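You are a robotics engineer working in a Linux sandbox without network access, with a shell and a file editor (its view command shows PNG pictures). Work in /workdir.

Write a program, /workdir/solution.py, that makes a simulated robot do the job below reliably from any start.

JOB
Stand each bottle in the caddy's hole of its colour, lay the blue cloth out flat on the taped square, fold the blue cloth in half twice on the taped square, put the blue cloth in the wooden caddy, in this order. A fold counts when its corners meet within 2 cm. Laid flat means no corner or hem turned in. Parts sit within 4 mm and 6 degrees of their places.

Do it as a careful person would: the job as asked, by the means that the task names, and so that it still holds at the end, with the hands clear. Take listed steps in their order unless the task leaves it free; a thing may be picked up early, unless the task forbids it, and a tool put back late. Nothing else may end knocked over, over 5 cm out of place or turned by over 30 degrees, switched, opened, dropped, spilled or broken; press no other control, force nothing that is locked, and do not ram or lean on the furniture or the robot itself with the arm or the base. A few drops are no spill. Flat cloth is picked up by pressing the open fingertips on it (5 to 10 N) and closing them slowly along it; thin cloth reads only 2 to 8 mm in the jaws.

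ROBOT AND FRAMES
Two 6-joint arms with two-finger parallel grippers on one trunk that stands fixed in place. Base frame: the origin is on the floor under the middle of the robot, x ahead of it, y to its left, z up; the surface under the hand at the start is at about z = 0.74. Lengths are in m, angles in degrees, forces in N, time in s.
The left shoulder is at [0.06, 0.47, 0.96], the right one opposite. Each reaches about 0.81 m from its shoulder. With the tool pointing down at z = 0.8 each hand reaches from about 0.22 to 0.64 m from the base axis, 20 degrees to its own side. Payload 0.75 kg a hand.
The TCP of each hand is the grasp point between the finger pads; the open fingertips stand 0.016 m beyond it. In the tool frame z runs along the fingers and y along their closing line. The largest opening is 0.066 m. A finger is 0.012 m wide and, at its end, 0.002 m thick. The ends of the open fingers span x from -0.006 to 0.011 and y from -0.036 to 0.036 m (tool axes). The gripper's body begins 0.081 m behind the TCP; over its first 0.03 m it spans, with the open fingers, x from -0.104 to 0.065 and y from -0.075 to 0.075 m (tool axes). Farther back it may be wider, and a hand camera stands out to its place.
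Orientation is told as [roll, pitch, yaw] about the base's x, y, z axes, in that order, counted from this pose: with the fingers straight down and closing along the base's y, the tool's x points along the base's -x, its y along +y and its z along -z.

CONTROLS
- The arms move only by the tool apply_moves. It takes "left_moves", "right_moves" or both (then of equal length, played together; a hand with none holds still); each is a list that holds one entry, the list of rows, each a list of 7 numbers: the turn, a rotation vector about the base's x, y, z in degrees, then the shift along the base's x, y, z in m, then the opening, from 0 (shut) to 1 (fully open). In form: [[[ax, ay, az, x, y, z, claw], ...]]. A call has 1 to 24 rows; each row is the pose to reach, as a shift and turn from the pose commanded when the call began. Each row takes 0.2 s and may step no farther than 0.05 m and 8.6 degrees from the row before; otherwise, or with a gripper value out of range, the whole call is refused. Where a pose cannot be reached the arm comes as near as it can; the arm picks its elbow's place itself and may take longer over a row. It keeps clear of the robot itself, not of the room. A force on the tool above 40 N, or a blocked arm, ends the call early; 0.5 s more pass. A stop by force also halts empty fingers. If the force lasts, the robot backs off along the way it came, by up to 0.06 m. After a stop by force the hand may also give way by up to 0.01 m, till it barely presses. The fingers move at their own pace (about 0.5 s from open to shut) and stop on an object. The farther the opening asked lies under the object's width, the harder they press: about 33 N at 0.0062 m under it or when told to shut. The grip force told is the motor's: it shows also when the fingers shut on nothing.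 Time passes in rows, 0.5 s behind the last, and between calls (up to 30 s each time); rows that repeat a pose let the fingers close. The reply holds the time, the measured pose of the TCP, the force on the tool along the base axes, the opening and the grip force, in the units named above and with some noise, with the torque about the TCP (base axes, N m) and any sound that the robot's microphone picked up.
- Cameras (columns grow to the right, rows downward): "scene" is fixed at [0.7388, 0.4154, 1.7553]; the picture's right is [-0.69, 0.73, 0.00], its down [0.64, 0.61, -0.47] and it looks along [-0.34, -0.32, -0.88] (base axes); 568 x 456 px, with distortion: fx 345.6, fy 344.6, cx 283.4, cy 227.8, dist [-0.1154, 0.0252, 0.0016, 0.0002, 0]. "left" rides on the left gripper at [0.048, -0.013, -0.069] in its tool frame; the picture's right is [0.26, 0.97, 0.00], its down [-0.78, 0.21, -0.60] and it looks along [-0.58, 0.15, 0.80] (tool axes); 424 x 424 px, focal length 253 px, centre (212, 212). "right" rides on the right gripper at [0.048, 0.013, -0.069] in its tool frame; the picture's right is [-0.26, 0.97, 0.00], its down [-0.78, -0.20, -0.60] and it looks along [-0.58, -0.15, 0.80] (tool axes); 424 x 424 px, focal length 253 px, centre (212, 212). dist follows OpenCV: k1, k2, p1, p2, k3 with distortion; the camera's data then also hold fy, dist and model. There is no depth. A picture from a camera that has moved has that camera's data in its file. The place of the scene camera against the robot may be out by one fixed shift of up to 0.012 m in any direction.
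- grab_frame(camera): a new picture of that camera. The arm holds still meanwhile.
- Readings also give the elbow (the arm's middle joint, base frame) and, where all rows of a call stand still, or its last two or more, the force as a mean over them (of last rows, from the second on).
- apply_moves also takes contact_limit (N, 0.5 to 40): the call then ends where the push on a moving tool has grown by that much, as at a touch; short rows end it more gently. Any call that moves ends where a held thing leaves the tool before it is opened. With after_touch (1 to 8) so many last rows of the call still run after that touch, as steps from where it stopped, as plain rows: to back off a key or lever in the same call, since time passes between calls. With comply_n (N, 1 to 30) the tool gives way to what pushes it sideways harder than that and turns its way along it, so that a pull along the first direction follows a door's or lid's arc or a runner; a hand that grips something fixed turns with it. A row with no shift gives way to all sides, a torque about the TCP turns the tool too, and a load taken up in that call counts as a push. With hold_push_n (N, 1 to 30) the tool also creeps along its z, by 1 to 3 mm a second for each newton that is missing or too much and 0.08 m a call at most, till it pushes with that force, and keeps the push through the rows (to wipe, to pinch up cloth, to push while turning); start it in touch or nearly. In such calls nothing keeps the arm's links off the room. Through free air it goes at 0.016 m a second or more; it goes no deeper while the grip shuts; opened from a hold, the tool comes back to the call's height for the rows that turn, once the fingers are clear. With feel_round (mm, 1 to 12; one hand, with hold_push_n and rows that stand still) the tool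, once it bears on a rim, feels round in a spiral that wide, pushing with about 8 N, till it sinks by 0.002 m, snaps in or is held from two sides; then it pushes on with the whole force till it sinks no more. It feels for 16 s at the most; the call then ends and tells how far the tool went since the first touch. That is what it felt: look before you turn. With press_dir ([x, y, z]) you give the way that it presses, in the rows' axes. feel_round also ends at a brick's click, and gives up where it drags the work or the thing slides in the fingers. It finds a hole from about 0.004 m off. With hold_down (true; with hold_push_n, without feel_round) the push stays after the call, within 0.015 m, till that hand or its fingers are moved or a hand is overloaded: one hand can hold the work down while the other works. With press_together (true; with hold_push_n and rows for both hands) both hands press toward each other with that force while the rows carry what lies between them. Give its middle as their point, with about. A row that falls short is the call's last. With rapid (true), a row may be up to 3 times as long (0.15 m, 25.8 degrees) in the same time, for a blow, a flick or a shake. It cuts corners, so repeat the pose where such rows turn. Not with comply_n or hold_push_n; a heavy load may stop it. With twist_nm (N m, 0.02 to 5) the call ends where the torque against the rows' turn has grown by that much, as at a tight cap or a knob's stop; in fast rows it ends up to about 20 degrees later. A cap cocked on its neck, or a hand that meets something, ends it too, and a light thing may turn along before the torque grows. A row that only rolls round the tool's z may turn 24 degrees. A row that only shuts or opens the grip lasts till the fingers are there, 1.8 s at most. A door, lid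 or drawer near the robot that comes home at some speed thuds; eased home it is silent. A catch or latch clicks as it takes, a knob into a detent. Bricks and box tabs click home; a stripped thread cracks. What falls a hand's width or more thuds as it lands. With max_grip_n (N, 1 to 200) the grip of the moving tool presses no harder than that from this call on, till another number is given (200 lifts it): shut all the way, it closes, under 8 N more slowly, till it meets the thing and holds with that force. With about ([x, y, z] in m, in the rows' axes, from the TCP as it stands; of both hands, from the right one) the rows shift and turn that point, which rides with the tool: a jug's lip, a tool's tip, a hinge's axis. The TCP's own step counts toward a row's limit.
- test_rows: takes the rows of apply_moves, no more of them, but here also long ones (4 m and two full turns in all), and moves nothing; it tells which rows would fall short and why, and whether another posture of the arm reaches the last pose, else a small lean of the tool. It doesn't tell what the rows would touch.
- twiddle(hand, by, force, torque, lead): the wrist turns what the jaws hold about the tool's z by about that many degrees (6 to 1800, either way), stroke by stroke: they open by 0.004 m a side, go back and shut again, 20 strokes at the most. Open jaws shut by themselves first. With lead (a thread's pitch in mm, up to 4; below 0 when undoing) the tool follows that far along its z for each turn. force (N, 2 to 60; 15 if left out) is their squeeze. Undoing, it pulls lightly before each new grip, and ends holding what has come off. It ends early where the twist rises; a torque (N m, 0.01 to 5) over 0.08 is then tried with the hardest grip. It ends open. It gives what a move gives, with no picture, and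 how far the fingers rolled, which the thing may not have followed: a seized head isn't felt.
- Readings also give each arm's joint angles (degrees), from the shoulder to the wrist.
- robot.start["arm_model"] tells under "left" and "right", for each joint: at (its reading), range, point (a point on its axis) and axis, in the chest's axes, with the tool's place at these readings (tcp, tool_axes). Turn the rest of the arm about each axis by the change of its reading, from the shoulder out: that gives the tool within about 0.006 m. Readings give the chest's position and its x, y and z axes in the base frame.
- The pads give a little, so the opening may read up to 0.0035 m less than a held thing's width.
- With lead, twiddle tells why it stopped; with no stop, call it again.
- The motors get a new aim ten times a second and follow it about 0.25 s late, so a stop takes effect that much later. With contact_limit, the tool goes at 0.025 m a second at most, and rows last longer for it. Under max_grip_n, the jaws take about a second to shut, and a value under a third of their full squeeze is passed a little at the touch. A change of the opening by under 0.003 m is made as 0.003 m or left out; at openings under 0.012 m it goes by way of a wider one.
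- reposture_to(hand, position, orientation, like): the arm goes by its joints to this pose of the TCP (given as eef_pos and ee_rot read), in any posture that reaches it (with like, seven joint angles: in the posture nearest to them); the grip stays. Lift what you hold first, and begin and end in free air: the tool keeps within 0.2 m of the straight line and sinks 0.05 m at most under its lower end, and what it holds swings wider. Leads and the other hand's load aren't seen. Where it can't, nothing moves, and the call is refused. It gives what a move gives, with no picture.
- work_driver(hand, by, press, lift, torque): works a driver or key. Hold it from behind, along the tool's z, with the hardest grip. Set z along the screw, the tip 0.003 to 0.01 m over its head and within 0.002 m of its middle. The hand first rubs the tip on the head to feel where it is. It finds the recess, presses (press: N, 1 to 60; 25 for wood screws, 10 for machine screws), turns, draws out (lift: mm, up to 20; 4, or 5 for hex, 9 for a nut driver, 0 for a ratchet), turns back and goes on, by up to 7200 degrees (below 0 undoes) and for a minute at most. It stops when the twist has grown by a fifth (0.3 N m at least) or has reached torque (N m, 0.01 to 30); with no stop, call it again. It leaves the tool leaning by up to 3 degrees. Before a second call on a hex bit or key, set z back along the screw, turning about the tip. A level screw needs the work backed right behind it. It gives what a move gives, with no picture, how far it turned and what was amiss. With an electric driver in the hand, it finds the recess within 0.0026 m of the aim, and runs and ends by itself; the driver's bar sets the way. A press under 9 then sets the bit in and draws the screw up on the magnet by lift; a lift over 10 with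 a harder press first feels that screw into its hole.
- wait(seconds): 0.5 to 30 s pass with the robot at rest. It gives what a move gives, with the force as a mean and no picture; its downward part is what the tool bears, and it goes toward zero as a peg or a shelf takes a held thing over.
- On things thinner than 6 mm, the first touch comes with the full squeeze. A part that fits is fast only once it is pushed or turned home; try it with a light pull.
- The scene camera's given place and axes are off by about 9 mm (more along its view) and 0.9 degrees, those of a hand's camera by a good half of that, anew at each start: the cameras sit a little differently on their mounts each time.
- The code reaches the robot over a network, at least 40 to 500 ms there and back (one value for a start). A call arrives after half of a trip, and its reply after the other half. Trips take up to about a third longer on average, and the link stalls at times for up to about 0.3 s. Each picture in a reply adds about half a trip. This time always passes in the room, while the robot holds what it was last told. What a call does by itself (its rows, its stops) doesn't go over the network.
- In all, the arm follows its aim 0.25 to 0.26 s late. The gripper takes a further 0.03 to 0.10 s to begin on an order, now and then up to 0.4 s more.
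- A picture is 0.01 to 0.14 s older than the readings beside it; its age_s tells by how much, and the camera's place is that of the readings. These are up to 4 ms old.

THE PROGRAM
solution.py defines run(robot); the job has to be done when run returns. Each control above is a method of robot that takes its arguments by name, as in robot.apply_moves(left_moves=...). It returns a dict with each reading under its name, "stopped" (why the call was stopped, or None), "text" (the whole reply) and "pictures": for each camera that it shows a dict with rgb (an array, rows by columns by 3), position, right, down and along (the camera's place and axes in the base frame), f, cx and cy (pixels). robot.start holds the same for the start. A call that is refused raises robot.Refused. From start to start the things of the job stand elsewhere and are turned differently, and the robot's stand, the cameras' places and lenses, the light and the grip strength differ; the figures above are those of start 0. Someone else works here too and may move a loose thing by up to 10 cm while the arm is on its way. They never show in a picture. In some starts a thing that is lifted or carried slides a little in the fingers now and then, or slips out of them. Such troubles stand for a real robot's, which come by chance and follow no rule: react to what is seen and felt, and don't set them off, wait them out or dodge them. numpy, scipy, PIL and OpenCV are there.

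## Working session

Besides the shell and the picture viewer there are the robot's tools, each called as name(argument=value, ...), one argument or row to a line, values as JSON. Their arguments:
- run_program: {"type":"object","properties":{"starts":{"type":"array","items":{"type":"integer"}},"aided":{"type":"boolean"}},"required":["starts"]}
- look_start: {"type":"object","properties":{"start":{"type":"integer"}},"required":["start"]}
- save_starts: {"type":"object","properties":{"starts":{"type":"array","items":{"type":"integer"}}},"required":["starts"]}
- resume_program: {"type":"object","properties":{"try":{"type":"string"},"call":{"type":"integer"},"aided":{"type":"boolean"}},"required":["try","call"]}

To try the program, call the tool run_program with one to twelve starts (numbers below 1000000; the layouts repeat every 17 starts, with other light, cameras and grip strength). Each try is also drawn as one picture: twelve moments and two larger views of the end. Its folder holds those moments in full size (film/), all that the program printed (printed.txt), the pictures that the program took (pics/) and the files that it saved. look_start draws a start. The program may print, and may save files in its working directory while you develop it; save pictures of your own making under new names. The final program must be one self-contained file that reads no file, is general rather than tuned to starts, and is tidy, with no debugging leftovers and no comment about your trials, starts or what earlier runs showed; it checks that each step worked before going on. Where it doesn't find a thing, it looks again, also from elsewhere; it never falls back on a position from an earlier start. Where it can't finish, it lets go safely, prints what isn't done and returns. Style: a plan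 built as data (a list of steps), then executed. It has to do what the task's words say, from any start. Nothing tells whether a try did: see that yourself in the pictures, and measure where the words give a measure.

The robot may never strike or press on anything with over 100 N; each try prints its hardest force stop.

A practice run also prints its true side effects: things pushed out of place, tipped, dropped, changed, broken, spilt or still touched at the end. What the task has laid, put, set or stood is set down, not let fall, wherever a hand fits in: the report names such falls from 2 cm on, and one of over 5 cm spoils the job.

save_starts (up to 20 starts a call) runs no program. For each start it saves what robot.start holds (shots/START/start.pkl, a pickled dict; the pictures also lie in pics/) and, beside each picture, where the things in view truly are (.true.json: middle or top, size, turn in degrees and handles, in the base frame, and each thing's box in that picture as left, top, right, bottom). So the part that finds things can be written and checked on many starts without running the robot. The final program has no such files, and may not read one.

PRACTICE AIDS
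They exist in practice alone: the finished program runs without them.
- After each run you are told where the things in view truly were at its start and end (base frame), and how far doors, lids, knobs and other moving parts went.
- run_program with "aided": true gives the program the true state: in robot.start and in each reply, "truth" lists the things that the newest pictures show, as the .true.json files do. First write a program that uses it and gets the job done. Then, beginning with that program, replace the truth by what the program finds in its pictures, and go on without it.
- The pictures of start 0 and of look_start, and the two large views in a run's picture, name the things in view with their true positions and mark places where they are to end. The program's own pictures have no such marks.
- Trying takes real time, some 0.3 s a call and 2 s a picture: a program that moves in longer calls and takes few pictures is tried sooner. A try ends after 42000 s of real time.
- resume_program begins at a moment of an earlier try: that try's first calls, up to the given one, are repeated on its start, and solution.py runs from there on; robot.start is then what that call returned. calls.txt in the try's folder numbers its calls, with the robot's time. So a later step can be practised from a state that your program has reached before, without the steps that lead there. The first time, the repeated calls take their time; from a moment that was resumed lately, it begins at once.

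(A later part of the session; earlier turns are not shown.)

```bash
cd /workdir; for k in 0 1 5 9; do echo "=== $k"; wc -l runs/007_start$k/out.txt; head -60 runs/007_start$k/out.txt | cut -c1-260; done
```

```text
=== 0
229 runs/007_start0/out.txt
[0 t=0.0] {'bite': 0.03, 'tip_bite': 0.035, 'inset': 0.016, 'press': 7.0, 'roll': 2.0, 'rows': 6, 'drop': 0.005, 'wipe': 0.0, 'fold_wipe': 0.0, 'fold_drop': 0.008, 'shoulder': True, 'stretch_from': 0.24, 'fold2_shift': 0.0, 'rounds': 7}
[12 t=9.3] calibrated [(3, np.True_), (3, np.True_)] [-0.4301  0.004   0.    ]
[17 t=15.4]   in hole white 0.52 [0.21 0.76 0.81 1.19]
[17 t=15.4]   rated [(0.84, 'black', [-0.156, -0.339]), (0.84, 'teal', [-0.153, -0.458]), (0.79, 'violet', [-0.146, -0.228]), (0.75, 'white', [-0.059, -0.532]), (0.59, 'white', [0.08, -0.214]), (0.55, 'white', [0.08, -0.175])]
[17 t=15.4] BOTTLES caddy [-0.066  -0.3492] 0.0 btvw true [-0.0675 -0.35    0.756 ] stood {} loose {'black': ([0.4, 1.4], 0.0, 0), 'teal': ([1.2, 1.5], 0.0, 0), 'violet': ([0.5, 1.6], 0.0, 0), 'white': ([0.0, 1.6], 0.0, 0)}
[19 t=18.9]   rated [(0.64, 'white', [-0.058, -0.53]), (0.49, 'white', [0.003, -0.646])]
[19 t=18.9] close white 28 {'white': [1.1, 2.7]} true ([1.1, 4.3], 0.0, 0)
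[20 t=20.7]       settle {'right': [-0.0, -0.1, 0.1]}
[21 t=22.5] grasp right p [-0.0586 -0.5309  0.7838] miss mm [-0.7 -1.2 -2.2] deg 0.1 F [ 1.3 -0.6  5.1] op 0.0328
[22 t=26.7]       settle {'right': [1.5, -1.7, -0.3]}
[23 t=27.5]       settle {'right': [-0.6, -0.2, -0.6]}
[24 t=27.5] ring [-0.8  0.4] 0.36 op 0.0326
[25 t=28.4]       settle {'right': [-0.2, 0.3, 0.5]}
[25 t=28.4] over hole right p [-0.0669 -0.2661  0.8203] miss mm [-0.2  0.3  0.5] deg 0.3 F [0.  0.3 2.9] op 0.0326
[27 t=30.0] entered right p [-0.0672 -0.2662  0.8046] miss mm [-0.5  0.2  0.8] deg 0.6 F [0.3 0.3 2.1] op 0.0326
[28 t=31.2] down right p [-0.0676 -0.2658  0.7906] miss mm [-0.3  0.4  2.8] deg 0.6 F [ 1.5 -0.1  5.7] op 0.0326
[31 t=36.4]   in hole white 0.77 [0.01 0.55 0.61 0.83]
[31 t=36.4]   rated [(0.84, 'black', [-0.156, -0.338]), (0.79, 'violet', [-0.146, -0.228]), (0.77, 'teal', [-0.155, -0.459]), (0.55, 'white', [0.244, -0.123]), (0.34, 'violet', [0.212, -0.135]), (0.32, 'white', [0.221, -0.162])]
[31 t=36.4] BOTTLES caddy [-0.0664 -0.3489] 0.5 btvw true [-0.0675 -0.35    0.756 ] stood {'white': ([-0.1, 0.7], 0.005, 0)} loose {'black': ([0.0, 1.8], 0.0, 0), 'violet': ([0.9, 1.6], 0.0, 0), 'teal': ([-1.2, 0.7], 0.0, 0)}
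[33 t=40.1]   rated []
[33 t=40.1] close violet 87 {} true None
[35 t=43.0]   in hole white 0.77 [0.01 0.52 0.62 0.88]
[35 t=43.0]   rated [(0.83, 'black', [-0.156, -0.339]), (0.81, 'violet', [-0.146, -0.228]), (0.78, 'teal', [-0.156, -0.46]), (0.55, 'white', [0.243, -0.123]), (0.42, 'white', [0.221, -0.133]), (0.19, 'white', [0.221, -0.168])]
[35 t=43.0] BOTTLES caddy [-0.0664 -0.3492] 0.5 btvw true [-0.0675 -0.35    0.756 ] stood {'white': ([-0.1, 0.4], 0.005, 0)} loose {'black': ([0.0, 1.4], 0.0, 0), 'violet': ([0.9, 2.0], 0.0, 0), 'teal': ([-1.6, -0.4], 0.0, 0)}
[37 t=46.9]   rated []
[37 t=46.9] close violet 87 {} true None
[39 t=49.7]   in hole white 0.77 [0.01 0.53 0.6  0.87]
[39 t=49.7]   rated [(0.83, 'black', [-0.156, -0.338]), (0.8, 'violet', [-0.146, -0.228]), (0.78, 'teal', [-0.156, -0.46]), (0.55, 'white', [0.244, -0.123]), (0.53, 'white', [0.079, -0.174]), (0.39, 'violet', [0.215, -0.133])]
[39 t=49.7] BOTTLES caddy [-0.0664 -0.3489] 0.2 btvw true [-0.0675 -0.35    0.756 ] stood {'white': ([0.3, 0.7], 0.005, 0)} loose {'black': ([-0.4, 1.8], 0.0, 0), 'violet': ([0.5, 1.6], 0.0, 0), 'teal': ([-1.6, -0.4], 0.0, 0)}
[41 t=53.4]   rated []
[41 t=53.4] close violet 87 {} true None
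[43 t=56.3]   in hole white 0.76 [0.02 0.54 0.64 0.92]
[43 t=56.3]   rated [(0.83, 'black', [-0.156, -0.339]), (0.79, 'violet', [-0.146, -0.228]), (0.78, 'teal', [-0.155, -0.46]), (0.56, 'white', [0.243, -0.123]), (0.52, 'white', [0.079, -0.175]), (0.34, 'violet', [0.212, -0.134])]
[43 t=56.3] BOTTLES caddy [-0.0664 -0.3492] 0.2 btvw true [-0.0675 -0.35    0.756 ] stood {'white': ([0.3, 0.4], 0.005, 0)} loose {'black': ([0.4, 1.4], 0.0, 0), 'violet': ([0.5, 1.6], 0.0, 0), 'teal': ([-0.9, -0.4], 0.0, 0)}
[45 t=60.1]   rated []
[45 t=60.1] close violet 87 {} true None
[47 t=63.0]   in hole white 0.77 [0.01 0.56 0.62 0.86]
[47 t=63.0]   rated [(0.81, 'black', [-0.156, -0.338]), (0.8, 'violet', [-0.146, -0.228]), (0.77, 'teal', [-0.156, -0.46]), (0.54, 'white', [0.242, -0.124]), (0.4, 'violet', [0.218, -0.134]), (0.3, 'white', [0.222, -0.163])]
[47 t=63.0] BOTTLES caddy [-0.0664 -0.3492] 0.2 btvw true [-0.0675 -0.35    0.756 ] stood {'white': ([0.3, 0.4], 0.005, 0)} loose {'black': ([-0.4, 1.7], 0.0, 0), 'violet': ([1.1, 2.0], 0.0, 0), 'teal': ([-1.6, 0.0], 0.0, 0)}
[49 t=66.8]   rated []
[49 t=66.8] close violet 87 {} true None
[51 t=69.7]   in hole white 0.77 [0.03 0.57 0.64 0.82]
[51 t=69.7]   rated [(0.8, 'black', [-0.156, -0.338]), (0.8, 'violet', [-0.146, -0.228]), (0.77, 'teal', [-0.156, -0.461]), (0.56, 'white', [0.243, -0.124]), (0.33, 'violet', [0.212, -0.134]), (0.22, 'white', [0.222, -0.167])]
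[51 t=69.7] BOTTLES caddy [-0.0664 -0.3491] 0.2 btvw true [-0.0675 -0.35    0.756 ] stood {'white': ([0.3, 0.4], 0.005, 0)} loose {'black': ([-0.4, 1.8], 0.0, 0), 'violet': ([0.5, 2.0], 0.0, 0), 'teal': ([-1.6, -1.2], 0.0, 0)}
[53 t=73.7]   rated []
[53 t=73.7] close violet 87 {} true None
[55 t=76.5]   in hole white 0.77 [0.01 0.56 0.62 0.86]
[55 t=76.5]   rated [(0.82, 'black', [-0.156, -0.339]), (0.8, 'teal', [-0.154, -0.46]), (0.79, 'violet', [-0.146, -0.228]), (0.55, 'white', [0.244, -0.122]), (0.4, 'violet', [0.215, -0.134]), (0.31, 'white', [0.221, -0.162])]
[55 t=76.5] BOTTLES caddy [-0.0661 -0.3492] 0.5 btvw true [-0.0675 -0.35    0.756 ] stood {'white': ([0.2, 0.4], 0.005, 0)} loose {'black': ([0.4, 1.4], 0.0, 0), 'teal': ([-0.5, -0.4], 0.0, 0), 'violet': ([0.7, 2.0], 0.0, 0)}
[57 t=80.3]   rated []
[57 t=80.3] close violet 87 {} true None
[59 t=83.2]   in hole white 0.76 [0.03 0.59 0.62 0.92]
[59 t=83.2]   rated [(0.81, 'black', [-0.156, -0.339]), (0.79, 'violet', [-0.146, -0.228]), (0.79, 'teal', [-0.154, -0.461]), (0.48, 'white', [0.223, -0.134]), (0.32, 'white', [0.221, -0.162]), (0.13, 'white', [0.196, -0.142])]
[59 t=83.2] BOTTLES caddy [-0.0658 -0.3495] 0.5 btvw true [-0.0675 -0.35    0.756 ] stood {'white': ([0.5, 0.1], 0.005, 0)} loose {'black': ([0.4, 1.4], 0.0, 0), 'violet': ([0.7, 2.0], 0.0, 0), 'teal': ([-0.5, -0.7], 0.0, 0)}
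[61 t=87.2]   rated []
[61 t=87.2] close violet 87 {} true None
[63 t=90.2]   in hole white 0.77 [0.02 0.52 0.66 0.84]
[63 t=90.2]   rated [(0.82, 'black', [-0.156, -0.339]), (0.8, 'violet', [-0.146, -0.228]), (0.77, 'teal', [-0.155, -0.461]), (0.53, 'white', [0.242, -0.124]), (0.53, 'white', [0.08, -0.18]), (0.43, 'white', [0.222, -0.133])]
[63 t=90.2] BOTTLES caddy [-0.0661 -0.3492] 0.5 btvw true [-0.0675 -0.35    0.756 ] stood {'white': ([0.2, 0.4], 0.005, 0)} loose {'black': ([0.0, 1.4], 0.0, 0), 'violet': ([0.9, 2.0], 0.0, 0), 'teal': ([-1.2, -0.8], 0.0, 0)}
[65 t=93.9]   rated []
=== 1
227 runs/007_start1/out.txt
[0 t=0.0] {'bite': 0.022, 'tip_bite': 0.035, 'inset': 0.016, 'press': 7.0, 'roll': 2.0, 'rows': 6, 'drop': 0.005, 'wipe': 0.0, 'fold_wipe': 0.03, 'fold_drop': 0.008, 'shoulder': True, 'stretch_from': 0.24, 'fold2_shift': 0.0, 'rounds': 7}
[12 t=10.2] calibrated [(3, np.True_), (3, np.True_)] [-0.4296  0.0066  0.    ]
[17 t=17.1]   in hole white 0.53 [0.21 0.81 0.76 1.12]
[17 t=17.1]   rated [(0.79, 'white', [-0.147, -0.396]), (0.79, 'black', [-0.14, -0.319]), (0.78, 'violet', [-0.153, -0.225]), (0.76, 'teal', [-0.058, -0.542]), (0.52, 'white', [-0.144, -0.2]), (0.29, 'white', [0.215, -0.172])]
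[17 t=17.1] BOTTLES caddy [-0.0666 -0.3488] 0.3 btvw true [-0.0675 -0.35    0.756 ] stood {} loose {'white': ([1.1, 1.6], 0.0, 0), 'black': ([1.0, 0.4], 0.0, 0), 'violet': ([0.5, 1.2], 0.0, 0), 'teal': ([0.1, 1.5], 0.0, 0)}
[19 t=20.9]   rated [(0.78, 'white', [-0.145, -0.396]), (0.67, 'black', [-0.139, -0.317]), (0.59, 'white', [-0.183, -0.4])]
[19 t=20.9] close white 58 {'white': [1.7, 0.0], 'black': [1.1, 1.1]} true ([2.8, 1.6], 0.0, 0)
[20 t=23.1]       settle {'right': [-0.4, -0.2, 1.5]}
[21 t=24.8] grasp right p [-0.1445 -0.3964  0.7839] miss mm [ 0.7  0.  -2.1] deg 0.1 F [-3.7 -1.4  4. ] op 0.0333
[22 t=28.1]       settle {'right': [-1.5, -0.7, -0.0]}
[23 t=28.1] ring [2.  1.8] 0.36 op 0.0325
[24 t=29.2]       settle {'right': [0.6, 1.1, -0.7]}
[25 t=30.0]       settle {'right': [-0.1, -0.8, -1.5]}
[26 t=30.9]       settle {'right': [-1.3, -1.0, -1.0]}
[27 t=31.8]       settle {'right': [0.2, 0.7, 0.6]}
[28 t=32.6] over hole right p [-0.0644 -0.2623  0.821 ] miss mm [0.7 0.9 1.1] deg 0.5 F [-3.2 -3.7 -1.4] op 0.0325
[30 t=34.3] entered right p [-0.0649 -0.2638  0.8049] miss mm [ 0.1 -0.7  1. ] deg 0.3 F [0.7 2.5 2.5] op 0.0325
[31 t=35.6] down right p [-0.0648 -0.2641  0.7895] miss mm [ 0.2 -0.3  1.5] deg 0.6 F [-1.4  0.8  7.9] op 0.0325
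[34 t=41.0]   in hole white 0.72 [0.02 0.57 0.62 0.95]
[34 t=41.0]   rated [(0.79, 'violet', [-0.153, -0.225]), (0.76, 'black', [-0.14, -0.319]), (0.69, 'teal', [-0.057, -0.544]), (0.57, 'white', [0.241, -0.123]), (0.53, 'white', [-0.143, -0.2]), (0.16, 'white', [0.214, -0.172])]
[34 t=41.0] BOTTLES caddy [-0.0661 -0.3495] 0.5 btvw true [-0.0675 -0.35    0.756 ] stood {'white': ([-0.8, 1.1], 0.005, 0)} loose {'violet': ([0.5, 0.9], 0.0, 0), 'black': ([1.4, 0.1], 0.0, 0), 'teal': ([1.2, 0.4], 0.0, 0)}
[36 t=44.8]   rated []
[36 t=44.8] close violet 88 {} true None
[38 t=48.0]   in hole white 0.71 [0.02 0.57 0.63 0.95]
[38 t=48.0]   rated [(0.79, 'violet', [-0.153, -0.225]), (0.78, 'black', [-0.139, -0.319]), (0.66, 'teal', [-0.057, -0.544]), (0.55, 'white', [0.241, -0.123]), (0.16, 'white', [0.214, -0.172])]
[38 t=48.0] BOTTLES caddy [-0.0663 -0.3491] 0.2 btvw true [-0.0675 -0.35    0.756 ] stood {'white': ([-0.6, 1.4], 0.005, 0)} loose {'violet': ([0.9, 1.3], 0.0, 0), 'black': ([1.8, 0.4], 0.0, 0), 'teal': ([1.3, -0.4], 0.0, 0)}
[40 t=52.0]   rated []
[40 t=52.0] close violet 89 {} true None
[42 t=55.0]   in hole white 0.72 [0.01 0.56 0.62 0.95]
[42 t=55.0]   rated [(0.78, 'violet', [-0.153, -0.225]), (0.77, 'black', [-0.14, -0.319]), (0.71, 'teal', [-0.056, -0.544]), (0.57, 'white', [0.24, -0.123]), (0.52, 'white', [-0.143, -0.199]), (0.16, 'white', [0.215, -0.172])]
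[42 t=55.0] BOTTLES caddy [-0.066  -0.3491] 0.2 btvw true [-0.0675 -0.35    0.756 ] stood {'white': ([-0.3, 1.4], 0.005, 0)} loose {'violet': ([0.9, 0.9], 0.0, 0), 'black': ([1.4, 0.4], 0.0, 0), 'teal': ([1.6, 0.0], 0.0, 0)}
[44 t=59.0]   rated []
[44 t=59.0] close violet 89 {} true None
[46 t=62.0]   in hole white 0.71 [0.02 0.56 0.62 0.95]
[46 t=62.0]   rated [(0.78, 'violet', [-0.153, -0.225]), (0.78, 'black', [-0.139, -0.319]), (0.7, 'teal', [-0.056, -0.543]), (0.57, 'white', [0.241, -0.122]), (0.44, 'white', [0.222, -0.133]), (0.16, 'white', [0.214, -0.172])]
[46 t=62.0] BOTTLES caddy [-0.066  -0.3494] 0.2 btvw true [-0.0675 -0.35    0.756 ] stood {'white': ([-0.3, 1.1], 0.005, 0)} loose {'violet': ([0.9, 1.3], 0.0, 0), 'black': ([1.7, 0.4], 0.0, 0), 'teal': ([1.6, 0.7], 0.0, 0)}
[48 t=66.1]   rated []
[48 t=66.1] close violet 89 {} true None
[50 t=69.2]   in hole white 0.73 [0.04 0.6  0.63 0.94]
[50 t=69.2]   rated [(0.8, 'black', [-0.139, -0.319]), (0.78, 'violet', [-0.153, -0.225]), (0.71, 'teal', [-0.056, -0.544]), (0.57, 'white', [0.241, -0.123]), (0.17, 'white', [0.215, -0.172])]
[50 t=69.2] BOTTLES caddy [-0.066  -0.3491] 0.2 btvw true [-0.0675 -0.35    0.756 ] stood {'white': ([-0.3, 1.4], 0.005, 0)} loose {'black': ([1.8, 0.4], 0.0, 0), 'violet': ([0.9, 1.3], 0.0, 0), 'teal': ([1.6, 0.0], 0.0, 0)}
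[52 t=73.3]   rated []
[52 t=73.3] close violet 89 {} true None
[54 t=76.5]   in hole white 0.72 [0.02 0.57 0.62 0.94]
[54 t=76.5]   rated [(0.8, 'black', [-0.139, -0.319]), (0.78, 'violet', [-0.153, -0.225]), (0.68, 'teal', [-0.057, -0.543]), (0.56, 'white', [0.241, -0.123]), (0.52, 'white', [-0.143, -0.2]), (0.16, 'white', [0.214, -0.172])]
[54 t=76.5] BOTTLES caddy [-0.066  -0.3494] 0.2 btvw true [-0.0675 -0.35    0.756 ] stood {'white': ([-0.3, 1.1], 0.005, 0)} loose {'black': ([1.8, 0.4], 0.0, 0), 'violet': ([0.9, 1.3], 0.0, 0), 'teal': ([1.2, 0.8], 0.0, 0)}
[56 t=80.9]   rated []
[56 t=80.9] close violet 89 {} true None
[58 t=83.9]   in hole white 0.73 [0.02 0.58 0.62 0.96]
[58 t=83.9]   rated [(0.78, 'violet', [-0.153, -0.225]), (0.77, 'black', [-0.139, -0.319]), (0.7, 'teal', [-0.057, -0.544]), (0.58, 'white', [0.241, -0.123]), (0.15, 'white', [0.214, -0.172])]
[58 t=83.9] BOTTLES caddy [-0.066  -0.3491] 0.3 btvw true [-0.0675 -0.35    0.756 ] stood {'white': ([-0.4, 1.4], 0.005, 0)} loose {'violet': ([0.9, 1.3], 0.0, 0), 'black': ([1.7, 0.1], 0.0, 0), 'teal': ([1.2, 0.4], 0.0, 0)}
[60 t=88.1]   rated []
[60 t=88.1] close violet 89 {} true None
[62 t=91.2]   in hole white 0.71 [0.01 0.56 0.62 0.93]
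[62 t=91.2]   rated [(0.79, 'black', [-0.139, -0.319]), (0.79, 'violet', [-0.153, -0.225]), (0.7, 'teal', [-0.057, -0.544]), (0.55, 'white', [0.241, -0.123]), (0.52, 'white', [-0.144, -0.2]), (0.17, 'white', [0.215, -0.172])]
[62 t=91.2] BOTTLES caddy [-0.066  -0.3494] 0.5 btvw true [-0.0675 -0.35    0.756 ] stood {'white': ([-0.7, 1.1], 0.005, 0)} loose {'black': ([1.7, 0.1], 0.0, 0), 'violet': ([0.9, 0.9], 0.0, 0), 'teal': ([1.2, 0.4], 0.0, 0)}
[64 t=95.4]   rated []
[64 t=95.4] close violet 89 {} true None
[66 t=98.4]   in hole white 0.73 [0.05 0.6  0.64 0.92]
[66 t=98.4]   rated [(0.78, 'violet', [-0.153, -0.225]), (0.77, 'black', [-0.139, -0.319]), (0.63, 'teal', [-0.057, -0.544]), (0.56, 'white', [0.24, -0.124]), (0.54, 'white', [-0.142, -0.199]), (0.18, 'white', [0.215, -0.172])]
=== 5
234 runs/007_start5/out.txt
[0 t=0.0] {'bite': 0.04, 'tip_bite': 0.035, 'inset': 0.016, 'press': 7.0, 'roll': 2.0, 'rows': 6, 'drop': 0.005, 'wipe': 0.03, 'fold_wipe': 0.03, 'fold_drop': 0.008, 'shoulder': True, 'stretch_from': 0.24, 'fold2_shift': 0.0, 'rounds': 7}
[12 t=12.2] calibrated [(3, np.True_), (3, np.True_)] [-0.4205 -0.0033  0.    ]
[17 t=20.1]   in hole white 0.58 [0.37 1.03 0.85 1.59]
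[17 t=20.1]   rated [(0.85, 'teal', [-0.151, -0.376]), (0.82, 'violet', [-0.093, -0.508]), (0.82, 'white', [-0.155, -0.515]), (0.78, 'black', [-0.16, -0.315]), (0.59, 'white', [-0.039, -0.212]), (0.3, 'white', [0.213, -0.172])]
[17 t=20.1] BOTTLES caddy [-0.066  -0.3492] 0.0 btvw true [-0.0675 -0.35    0.756 ] stood {} loose {'teal': ([0.8, 1.6], 0.0, 0), 'violet': ([0.9, 2.4], 0.0, 0), 'white': ([0.8, 1.1], 0.0, 0), 'black': ([0.6, 1.4], 0.0, 0)}
[19 t=24.7]   rated [(0.59, 'white', [-0.191, -0.464]), (0.58, 'white', [-0.08, -0.54]), (0.58, 'white', [-0.191, -0.483]), (0.57, 'white', [-0.192, -0.431]), (0.53, 'white', [-0.056, -0.54]), (0.48, 'white', [-0.034, -0.525])]
[19 t=24.7] close white 28 {} true None
[21 t=28.0]   rated [(0.82, 'black', [-0.161, -0.314]), (0.81, 'teal', [-0.152, -0.376]), (0.62, 'white', [-0.158, -0.507]), (0.41, 'violet', [0.219, -0.134]), (0.12, 'white', [0.212, -0.174]), (0.1, 'white', [0.193, -0.141])]
[21 t=28.0] BOTTLES caddy [-0.0664 -0.3489] 0.0 btvw true [-0.0675 -0.35    0.756 ] stood {} loose {'black': ([0.3, 1.8], 0.0, 0), 'teal': ([-0.4, 1.6], 0.0, 0), 'white': ([-2.1, 9.1], 0.0, 0)}
< truncated lines 136-137 >
....152, -0.376]), (0.83, 'violet', [-0.094, -0.508]), (0.82, 'white', [-0.156, -0.514]), (0.82, 'black', [-0.161, -0.314]), (0.59, 'white', [-0.042, -0.212]), (0.27, 'white', [0.211, -0.174])]
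[23 t=31.6] BOTTLES caddy [-0.0664 -0.3492] 0.0 btvw true [-0.0675 -0.35    0.756 ] stood {} loose {'teal': ([0.4, 2.0], 0.0, 0), 'violet': ([0.2, 2.4], 0.0, 0), 'white': ([0.4, 1.9], 0.0, 0), 'black': ([0.3, 1.8], 0.0, 0)}
[25 t=35.9]   rated [(0.6, 'white', [-0.086, -0.531]), (0.59, 'white', [-0.191, -0.467]), (0.58, 'white', [-0.192, -0.489]), (0.55, 'white', [-0.195, -0.427]), (0.53, 'white', [-0.056, -0.54]), (0.52, 'white', [-0.173, -0.486])]
[25 t=35.9] close white 28 {} true None
[27 t=39.3]   rated [(0.81, 'teal', [-0.152, -0.376]), (0.8, 'black', [-0.161, -0.314]), (0.62, 'white', [-0.158, -0.507]), (0.56, 'white', [0.239, -0.124]), (0.31, 'violet', [0.208, -0.136]), (0.13, 'white', [0.211, -0.172])]
[27 t=39.3] BOTTLES caddy [-0.0664 -0.3488] 0.3 btvw true [-0.0675 -0.35    0.756 ] stood {} loose {'teal': ([-0.4, 1.6], 0.0, 0), 'black': ([0.3, 1.5], 0.0, 0)}
[29 t=42.8]   in hole white 0.57 [0.36 0.99 0.88 1.54]
[29 t=42.8]   rated [(0.86, 'teal', [-0.152, -0.376]), (0.83, 'violet', [-0.094, -0.507]), (0.8, 'black', [-0.161, -0.314]), (0.77, 'white', [-0.156, -0.514]), (0.29, 'white', [0.212, -0.173])]
[29 t=42.8] BOTTLES caddy [-0.0664 -0.3492] 0.0 btvw true [-0.0675 -0.35    0.756 ] stood {} loose {'teal': ([0.0, 1.6], 0.0, 0), 'violet': ([0.2, 2.8], 0.0, 0), 'black': ([0.3, 1.5], 0.0, 0), 'white': ([0.0, 1.8], 0.0, 0)}
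[31 t=47.0]   rated [(0.61, 'white', [-0.084, -0.532]), (0.6, 'white', [-0.192, -0.454]), (0.58, 'white', [-0.191, -0.488]), (0.58, 'white', [-0.192, -0.431]), (0.53, 'white', [-0.058, -0.54]), (0.48, 'white', [-0.037, -0.524])]
[31 t=47.0] close white 28 {} true None
[33 t=50.4]   rated [(0.81, 'teal', [-0.153, -0.376]), (0.8, 'black', [-0.161, -0.314]), (0.71, 'white', [-0.155, -0.514]), (0.55, 'white', [0.239, -0.124]), (0.31, 'violet', [0.208, -0.136]), (0.14, 'white', [0.213, -0.173])]
[33 t=50.4] BOTTLES caddy [-0.0667 -0.3489] 0.0 btvw true [-0.0675 -0.35    0.756 ] stood {} loose {'teal': ([-0.8, 1.6], 0.0, 0), 'black': ([0.2, 1.7], 0.0, 0), 'white': ([0.5, 2.3], 0.0, 0)}
[35 t=54.0]   in hole white 0.57 [0.36 0.99 0.87 1.52]
[35 t=54.0]   rated [(0.85, 'teal', [-0.152, -0.376]), (0.82, 'violet', [-0.094, -0.508]), (0.8, 'black', [-0.161, -0.314]), (0.79, 'white', [-0.156, -0.514]), (0.58, 'white', [-0.042, -0.214]), (0.28, 'white', [0.211, -0.172])]
[35 t=54.0] BOTTLES caddy [-0.0667 -0.3489] 0.0 btvw true [-0.0675 -0.35    0.756 ] stood {} loose {'teal': ([0.0, 2.0], 0.0, 0), 'violet': ([0.1, 2.4], 0.0, 0), 'black': ([0.2, 1.7], 0.0, 0), 'white': ([0.0, 1.5], 0.0, 0)}
[37 t=58.8]   rated [(0.59, 'white', [-0.191, -0.462]), (0.58, 'white', [-0.083, -0.535]), (0.57, 'white', [-0.191, -0.486]), (0.56, 'white', [-0.193, -0.43]), (0.52, 'white', [-0.057, -0.539]), (0.48, 'white', [-0.034, -0.524])]
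[37 t=58.8] close white 28 {} true None
[39 t=62.1]   rated [(0.8, 'teal', [-0.153, -0.376]), (0.75, 'black', [-0.161, -0.314]), (0.65, 'white', [-0.162, -0.51]), (0.44, 'white', [0.22, -0.135]), (0.12, 'white', [0.212, -0.173]), (0.1, 'white', [0.192, -0.142])]
[39 t=62.1] BOTTLES caddy [-0.0667 -0.3489] 0.0 btvw true [-0.0675 -0.35    0.756 ] stood {} loose {'teal': ([-0.7, 1.6], 0.0, 0), 'black': ([-0.1, 1.5], 0.0, 0), 'white': ([-6.3, 6.1], 0.0, 0)}
[41 t=65.8]   in hole white 0.58 [0.35 0.96 0.89 1.54]
[41 t=65.8]   rated [(0.85, 'teal', [-0.152, -0.376]), (0.83, 'violet', [-0.094, -0.508]), (0.82, 'white', [-0.156, -0.516]), (0.75, 'black', [-0.161, -0.314]), (0.29, 'white', [0.212, -0.172])]
[41 t=65.8] BOTTLES caddy [-0.0667 -0.3489] 0.0 btvw true [-0.0675 -0.35    0.756 ] stood {} loose {'teal': ([-0.4, 2.0], 0.0, 0), 'violet': ([0.3, 2.0], 0.0, 0), 'white': ([0.4, 0.3], 0.0, 0), 'black': ([-0.1, 1.5], 0.0, 0)}
[43 t=70.7]   rated [(0.6, 'white', [-0.084, -0.531]), (0.59, 'white', [-0.192, -0.461]), (0.59, 'white', [-0.192, -0.49]), (0.57, 'white', [-0.193, -0.432]), (0.48, 'white', [-0.066, -0.517]), (0.48, 'white', [-0.035, -0.525])]
[43 t=70.7] close white 28 {} true None
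[45 t=74.0]   rated [(0.81, 'teal', [-0.152, -0.376]), (0.79, 'black', [-0.161, -0.314]), (0.69, 'white', [-0.156, -0.516]), (0.43, 'white', [0.22, -0.135]), (0.13, 'white', [0.211, -0.173]), (0.08, 'white', [0.193, -0.143])]
[45 t=74.0] BOTTLES caddy [-0.0664 -0.3488] 0.3 btvw true [-0.0675 -0.35    0.756 ] stood {} loose {'teal': ([-0.4, 1.6], 0.0, 0), 'black': ([0.3, 1.5], 0.0, 0), 'white': ([0.0, 0.4], 0.0, 0)}
[47 t=78.0]   in hole white 0.58 [0.34 1.   0.82 1.51]
[47 t=78.0]   rated [(0.85, 'teal', [-0.152, -0.376]), (0.82, 'violet', [-0.093, -0.508]), (0.81, 'white', [-0.156, -0.514]), (0.79, 'black', [-0.161, -0.314]), (0.3, 'white', [0.212, -0.173])]
[47 t=78.0] BOTTLES caddy [-0.0664 -0.3489] 0.0 btvw true [-0.0675 -0.35    0.756 ] stood {} loose {'teal': ([0.0, 2.0], 0.0, 0), 'violet': ([0.5, 2.0], 0.0, 0), 'white': ([0.4, 1.5], 0.0, 0), 'black': ([0.3, 1.5], 0.0, 0)}
[49 t=83.1]   rated [(0.6, 'white', [-0.192, -0.454]), (0.57, 'white', [-0.197, -0.431]), (0.57, 'white', [-0.079, -0.54]), (0.53, 'white', [-0.06, -0.54]), (0.49, 'white', [-0.032, -0.524]), (0.42, 'white', [-0.059, -0.515])]
[49 t=83.1] close white 28 {} true None
[51 t=86.5]   rated [(0.8, 'teal', [-0.153, -0.376]), (0.8, 'black', [-0.16, -0.314]), (0.66, 'white', [-0.162, -0.51]), (0.45, 'white', [0.221, -0.134]), (0.11, 'white', [0.212, -0.173]), (0.09, 'white', [0.192, -0.142])]
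[51 t=86.5] BOTTLES caddy [-0.0664 -0.3492] 0.0 btvw true [-0.0675 -0.35    0.756 ] stood {} loose {'teal': ([-0.8, 1.6], 0.0, 0), 'black': ([0.6, 1.9], 0.0, 0), 'white': ([-6.3, 6.1], 0.0, 0)}
[53 t=90.3]   in hole white 0.58 [0.37 1.   0.88 1.54]
[53 t=90.3]   rated [(0.85, 'teal', [-0.152, -0.376]), (0.83, 'white', [-0.156, -0.516]), (0.83, 'violet', [-0.093, -0.508]), (0.8, 'black', [-0.16, -0.314]), (0.59, 'white', [-0.04, -0.213]), (0.29, 'white', [0.213, -0.173])]
[53 t=90.3] BOTTLES caddy [-0.0664 -0.3492] 0.0 btvw true [-0.0675 -0.35    0.756 ] stood {} loose {'teal': ([0.0, 2.0], 0.0, 0), 'white': ([0.0, 0.4], 0.0, 0), 'violet': ([0.6, 1.6], 0.0, 0), 'black': ([0.6, 1.9], 0.0, 0)}
[55 t=95.1]   rated [(0.6, 'white', [-0.192, -0.456]), (0.59, 'white', [-0.083, -0.535]), (0.58, 'white', [-0.197, -0.431]), (0.58, 'white', [-0.192, -0.49]), (0.53, 'white', [-0.171, -0.485]), (0.53, 'white', [-0.058, -0.54])]
[55 t=95.1] close white 28 {} true None
[57 t=98.4]   rated [(0.81, 'teal', [-0.152, -0.376]), (0.78, 'black', [-0.161, -0.315]), (0.64, 'white', [-0.157, -0.507]), (0.56, 'white', [0.24, -0.124]), (0.34, 'violet', [0.208, -0.136]), (0.14, 'white', [0.213, -0.173])]
[57 t=98.4] BOTTLES caddy [-0.0664 -0.3491] 0.3 btvw true [-0.0675 -0.35    0.756 ] stood {} loose {'teal': ([-0.4, 1.6], 0.0, 0), 'black': ([-0.1, 1.4], 0.0, 0), 'white': ([-1.4, 8.8], 0.0, 0)}
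[59 t=102.2]   in hole white 0.57 [0.34 0.95 0.88 1.53]
[59 t=102.2]   rated [(0.85, 'teal', [-0.152, -0.376]), (0.82, 'violet', [-0.094, -0.508]), (0.78, 'black', [-0.161, -0.315]), (0.77, 'white', [-0.156, -0.514]), (0.59, 'white', [-0.041, -0.213]), (0.3, 'white', [0.213, -0.173])]
[59 t=102.2] BOTTLES caddy [-0.0664 -0.3489] 0.3 btvw true [-0.0675 -0.35    0.756 ] stood {} loose {'teal': ([0.0, 2.0], 0.0, 0), 'violet': ([0.3, 2.4], 0.0, 0), 'black': ([-0.1, 1.4], 0.0, 0), 'white': ([0.4, 1.7], 0.0, 0)}
[61 t=106.5]   rated [(0.59, 'white', [-0.192, -0.463]), (0.59, 'white', [-0.085, -0.53]), (0.58, 'white', [-0.196, -0.488]), (0.58, 'white', [-0.192, -0.433]), (0.55, 'white', [-0.041, -0.531]), (0.52, 'white', [-0.056, -0.539])]
[61 t=106.5] close white 28 {} true None
[63 t=109.9]   rated [(0.81, 'teal', [-0.152, -0.376]), (0.79, 'black', [-0.161, -0.315]), (0.67, 'white', [-0.157, -0.508]), (0.56, 'white', [0.24, -0.124]), (0.32, 'violet', [0.208, -0.135]), (0.11, 'white', [0.212, -0.173])]
[63 t=109.9] BOTTLES caddy [-0.0667 -0.3488] 0.3 btvw true [-0.0675 -0.35    0.756 ] stood {} loose {'teal': ([-0.4, 2.0], 0.0, 0), 'black': ([-0.1, 1.4], 0.0, 0), 'white': ([-1.0, 8.0], 0.0, 0)}
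[65 t=113.5]   in hole white 0.57 [0.36 1.   0.87 1.52]
[65 t=113.5]   rated [(0.85, 'teal', [-0.152, -0.376]), (0.83, 'violet', [-0.093, -0.508]), (0.8, 'white', [-0.156, -0.515]), (0.79, 'black', [-0.161, -0.315]), (0.29, 'white', [0.214, -0.173])]
=== 9
206 runs/007_start9/out.txt
[0 t=0.0] {'bite': 0.03, 'tip_bite': 0.035, 'inset': 0.016, 'press': 7.0, 'roll': 2.0, 'rows': 6, 'drop': 0.005, 'wipe': 0.03, 'fold_wipe': 0.03, 'fold_drop': 0.008, 'shoulder': True, 'stretch_from': 0.24, 'fold2_shift': 0.0, 'rounds': 7}
[12 t=10.3] calibrated [(3, np.True_), (3, np.True_)] [-0.4325 -0.003   0.    ]
[17 t=17.0]   in hole white 0.55 False
[17 t=17.0]   rated [(0.79, 'violet', [-0.158, -0.293]), (0.77, 'white', [-0.158, -0.412]), (0.77, 'black', [-0.143, -0.35]), (0.75, 'teal', [-0.125, -0.533]), (0.46, 'white', [-0.155, -0.174]), (0.29, 'white', [0.218, -0.172])]
[17 t=17.0] BOTTLES caddy [-0.0667 -0.3492] 0.0 btvw true [-0.0675 -0.35    0.756 ] stood {} loose {'violet': ([1.3, 1.3], 0.0, 0), 'white': ([1.2, 2.4], 0.0, 0), 'black': ([-1.4, 2.3], 0.0, 0), 'teal': ([0.5, 1.2], 0.0, 0)}
[19 t=20.9]   rated [(0.77, 'white', [-0.158, -0.412]), (0.63, 'black', [-0.142, -0.35]), (0.6, 'white', [-0.193, -0.394]), (0.6, 'white', [-0.197, -0.366]), (0.49, 'white', [-0.196, -0.418])]
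[19 t=20.9] close white 56 {'white': [0.0, -0.7], 'black': [1.5, -0.5]} true ([1.2, 1.7], 0.0, 0)
[20 t=23.4]       settle {'right': [2.0, -2.3, 0.9]}
[21 t=24.2]       settle {'right': [0.1, -0.2, -0.7]}
[22 t=25.9] grasp right p [-0.1578 -0.4107  0.7861] miss mm [0.  1.6 0.1] deg 0.4 F [ 4.6  0.8 -0.3] op 0.0328
[23 t=29.6]       settle {'right': [1.3, -1.4, -0.9]}
[24 t=29.6] ring [-0.4  0.6] 0.35 op 0.0325
[25 t=30.8]       settle {'right': [-0.2, -0.2, -0.6]}
[25 t=30.8] over hole right p [-0.0674 -0.2639  0.8214] miss mm [-0.2 -0.2 -0.6] deg 0.1 F [1.  0.3 1.7] op 0.0325
[27 t=32.6] entered right p [-0.0675 -0.2635  0.8073] miss mm [-0.3  0.2  1.2] deg 0.4 F [1.  1.4 4. ] op 0.0325
[28 t=33.9] down right p [-0.0673 -0.2635  0.7908] miss mm [ 0.1 -0.   0.8] deg 0.4 F [1.2 0.1 2.4] op 0.0325
[31 t=39.0]   in hole white 0.73 [0.03 0.58 0.63 1.01]
[31 t=39.0]   rated [(0.81, 'violet', [-0.158, -0.292]), (0.77, 'black', [-0.143, -0.35]), (0.66, 'teal', [-0.125, -0.533]), (0.58, 'white', [0.242, -0.122]), (0.29, 'white', [0.22, -0.162]), (0.11, 'white', [0.195, -0.141])]
[31 t=39.0] BOTTLES caddy [-0.0667 -0.3492] 0.3 btvw true [-0.0675 -0.35    0.756 ] stood {'white': ([-0.1, 1.4], 0.005, 0)} loose {'violet': ([0.9, 1.6], 0.0, 0), 'black': ([-1.2, 2.1], 0.0, 0), 'teal': ([0.6, 1.2], 0.0, 0)}
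[33 t=42.9]   rated [(0.76, 'violet', [-0.159, -0.296]), (0.47, 'black', [-0.142, -0.353])]
[33 t=42.9] close violet -40 {'violet': [-1.0, -3.2]} true ([-0.1, -1.6], 0.0, 0)
[34 t=44.9]       settle {'right': [1.7, -1.9, 1.4]}
[35 t=45.9]       settle {'right': [-0.3, 1.1, -0.9]}
[36 t=47.6] grasp right p [-0.158  -0.2945  0.7869] miss mm [1.1 1.1 0.9] deg 0.6 F [-0.5 -0.7 -0.5] op 0.0328
[37 t=53.2]       settle {'right': [-0.2, -1.9, -1.4]}
[38 t=53.2] ring [0.  0.6] 0.45 op 0.0328
[39 t=54.4]       settle {'right': [-1.4, -0.1, -0.3]}
[40 t=55.2]       settle {'right': [-0.4, 0.7, -0.8]}
[41 t=56.1]       settle {'right': [0.4, -0.5, -1.2]}
[42 t=57.0]       settle {'right': [-0.8, -1.0, -1.7]}
[43 t=57.9] over hole right p [-0.0679 -0.3205  0.8234] miss mm [-1.1  0.1  0.5] deg 0.3 F [-0.4 -0.1 -5.8] op 0.0325
[45 t=59.7] entered right p [-0.064  -0.3187  0.8177] miss mm [ 2.9  1.9 10.8] deg 1.1 F [-5.7 -1.6 21. ] op 0.0333
[47 t=70.5] STOPPED stopped in row 3 (right hand): it sank and bears again, or is held from two sides; the commanded pose is now the measured one
[47 t=70.5]     ['the right tool went since the first touch: [0.0012, -0.0075, -0.006]', 'stopped in row 3 (right hand): it sank and bears again, or is held from two sides; the commanded pose is now the measured one']
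[47 t=70.5] felt right p [-0.0636 -0.3262  0.8114] miss mm [0. 0. 0.] deg 0.0 F [1.2 0.9 3.4] op 0.0325
[48 t=71.8] down right p [-0.0628 -0.33    0.791 ] miss mm [ 0.8 -3.8  0.1] deg 0.3 F [ 2.  -4.1  8.3] op 0.033
[51 t=76.8]   in hole white 0.74 [0.03 0.58 0.63 0.98]
[51 t=76.8]   rated [(0.8, 'black', [-0.144, -0.35]), (0.63, 'teal', [-0.125, -0.532]), (0.57, 'white', [0.242, -0.122]), (0.14, 'white', [0.215, -0.172]), (0.1, 'white', [0.195, -0.141])]
[51 t=76.8] BOTTLES caddy [-0.0624 -0.3414] -0.5 btvw true [-0.0645 -0.344   0.756 ] stood {'white': ([1.3, 1.2], 0.005, 0)} loose {'black': ([-1.6, 2.1], 0.0, 0), 'teal': ([0.9, 1.6], 0.0, 0)}
[53 t=80.0]   in hole white 0.71 [0.06 0.62 0.66 0.91]
[53 t=80.0]   rated [(0.82, 'black', [-0.143, -0.35]), (0.74, 'teal', [-0.125, -0.532]), (0.54, 'white', [-0.055, -0.212]), (0.3, 'white', [0.218, -0.171])]
[53 t=80.0] BOTTLES caddy [-0.0629 -0.3411] -0.8 btvw true [-0.0645 -0.344   0.756 ] stood {'white': ([1.3, 1.4], 0.005, 0)} loose {'black': ([-1.2, 2.1], 0.0, 0), 'teal': ([0.5, 2.0], 0.0, 0)}
[55 t=86.2]   in hole white 0.68 [0.03 0.58 0.63 0.94]
[55 t=86.2]   rated [(0.75, 'black', [-0.142, -0.351]), (0.75, 'teal', [-0.125, -0.532]), (0.49, 'white', [-0.155, -0.078]), (0.3, 'white', [0.218, -0.171])]
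[55 t=86.2] BOTTLES caddy [-0.0626 -0.3413] -0.2 btvw true [-0.0645 -0.344   0.756 ] stood {'white': ([0.7, 1.2], 0.005, 0)} loose {'black': ([0.3, 1.1], 0.0, 0), 'teal': ([0.5, 2.0], 0.0, 0)}
[57 t=91.5]   in hole white 0.68 [0.03 0.58 0.63 0.94]
[57 t=91.5]   rated [(0.75, 'black', [-0.142, -0.351]), (0.75, 'teal', [-0.125, -0.532]), (0.51, 'white', [0.086, -0.2]), (0.49, 'white', [-0.155, -0.078]), (0.3, 'white', [0.218, -0.171])]
[57 t=91.5] BOTTLES caddy [-0.0629 -0.3412] -0.5 btvw true [-0.0645 -0.344   0.756 ] stood {'white': ([0.8, 1.3], 0.005, 0)} loose {'black': ([0.3, 1.1], 0.0, 0), 'teal': ([0.5, 2.0], 0.0, 0)}
[59 t=97.9]   in hole white 0.68 [0.02 0.57 0.63 0.96]
[59 t=97.9]   rated [(0.76, 'teal', [-0.125, -0.532]), (0.75, 'black', [-0.142, -0.351]), (0.51, 'white', [0.086, -0.2]), (0.3, 'white', [0.218, -0.171])]
[59 t=97.9] BOTTLES caddy [-0.0629 -0.3409] -0.8 btvw true [-0.0645 -0.344   0.756 ] stood {'white': ([1.3, 1.6], 0.005, 0)} loose {'teal': ([0.9, 1.6], 0.0, 0), 'black': ([0.3, 1.1], 0.0, 0)}
[61 t=106.1]   in hole white 0.68 [0.02 0.57 0.63 0.96]
[61 t=106.1]   rated [(0.76, 'teal', [-0.125, -0.532]), (0.75, 'black', [-0.142, -0.351]), (0.49, 'white', [-0.155, -0.078])]
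[61 t=106.1] BOTTLES caddy [-0.0629 -0.3409] -0.8 btvw true [-0.0645 -0.344   0.756 ] stood {'white': ([1.3, 1.6], 0.005, 0)} loose {'teal': ([0.9, 1.6], 0.0, 0), 'black': ([0.3, 1.1], 0.0, 0)}
[61 t=106.1] Traceback (most recent call last):
  File "solution.py", line 1669, in run
    try: bottles.stand_all()
         ~~~~~~~~~~~~~~~~~^^
  File "solution.py", line 1186, in stand_all
    self.survey(1)
```

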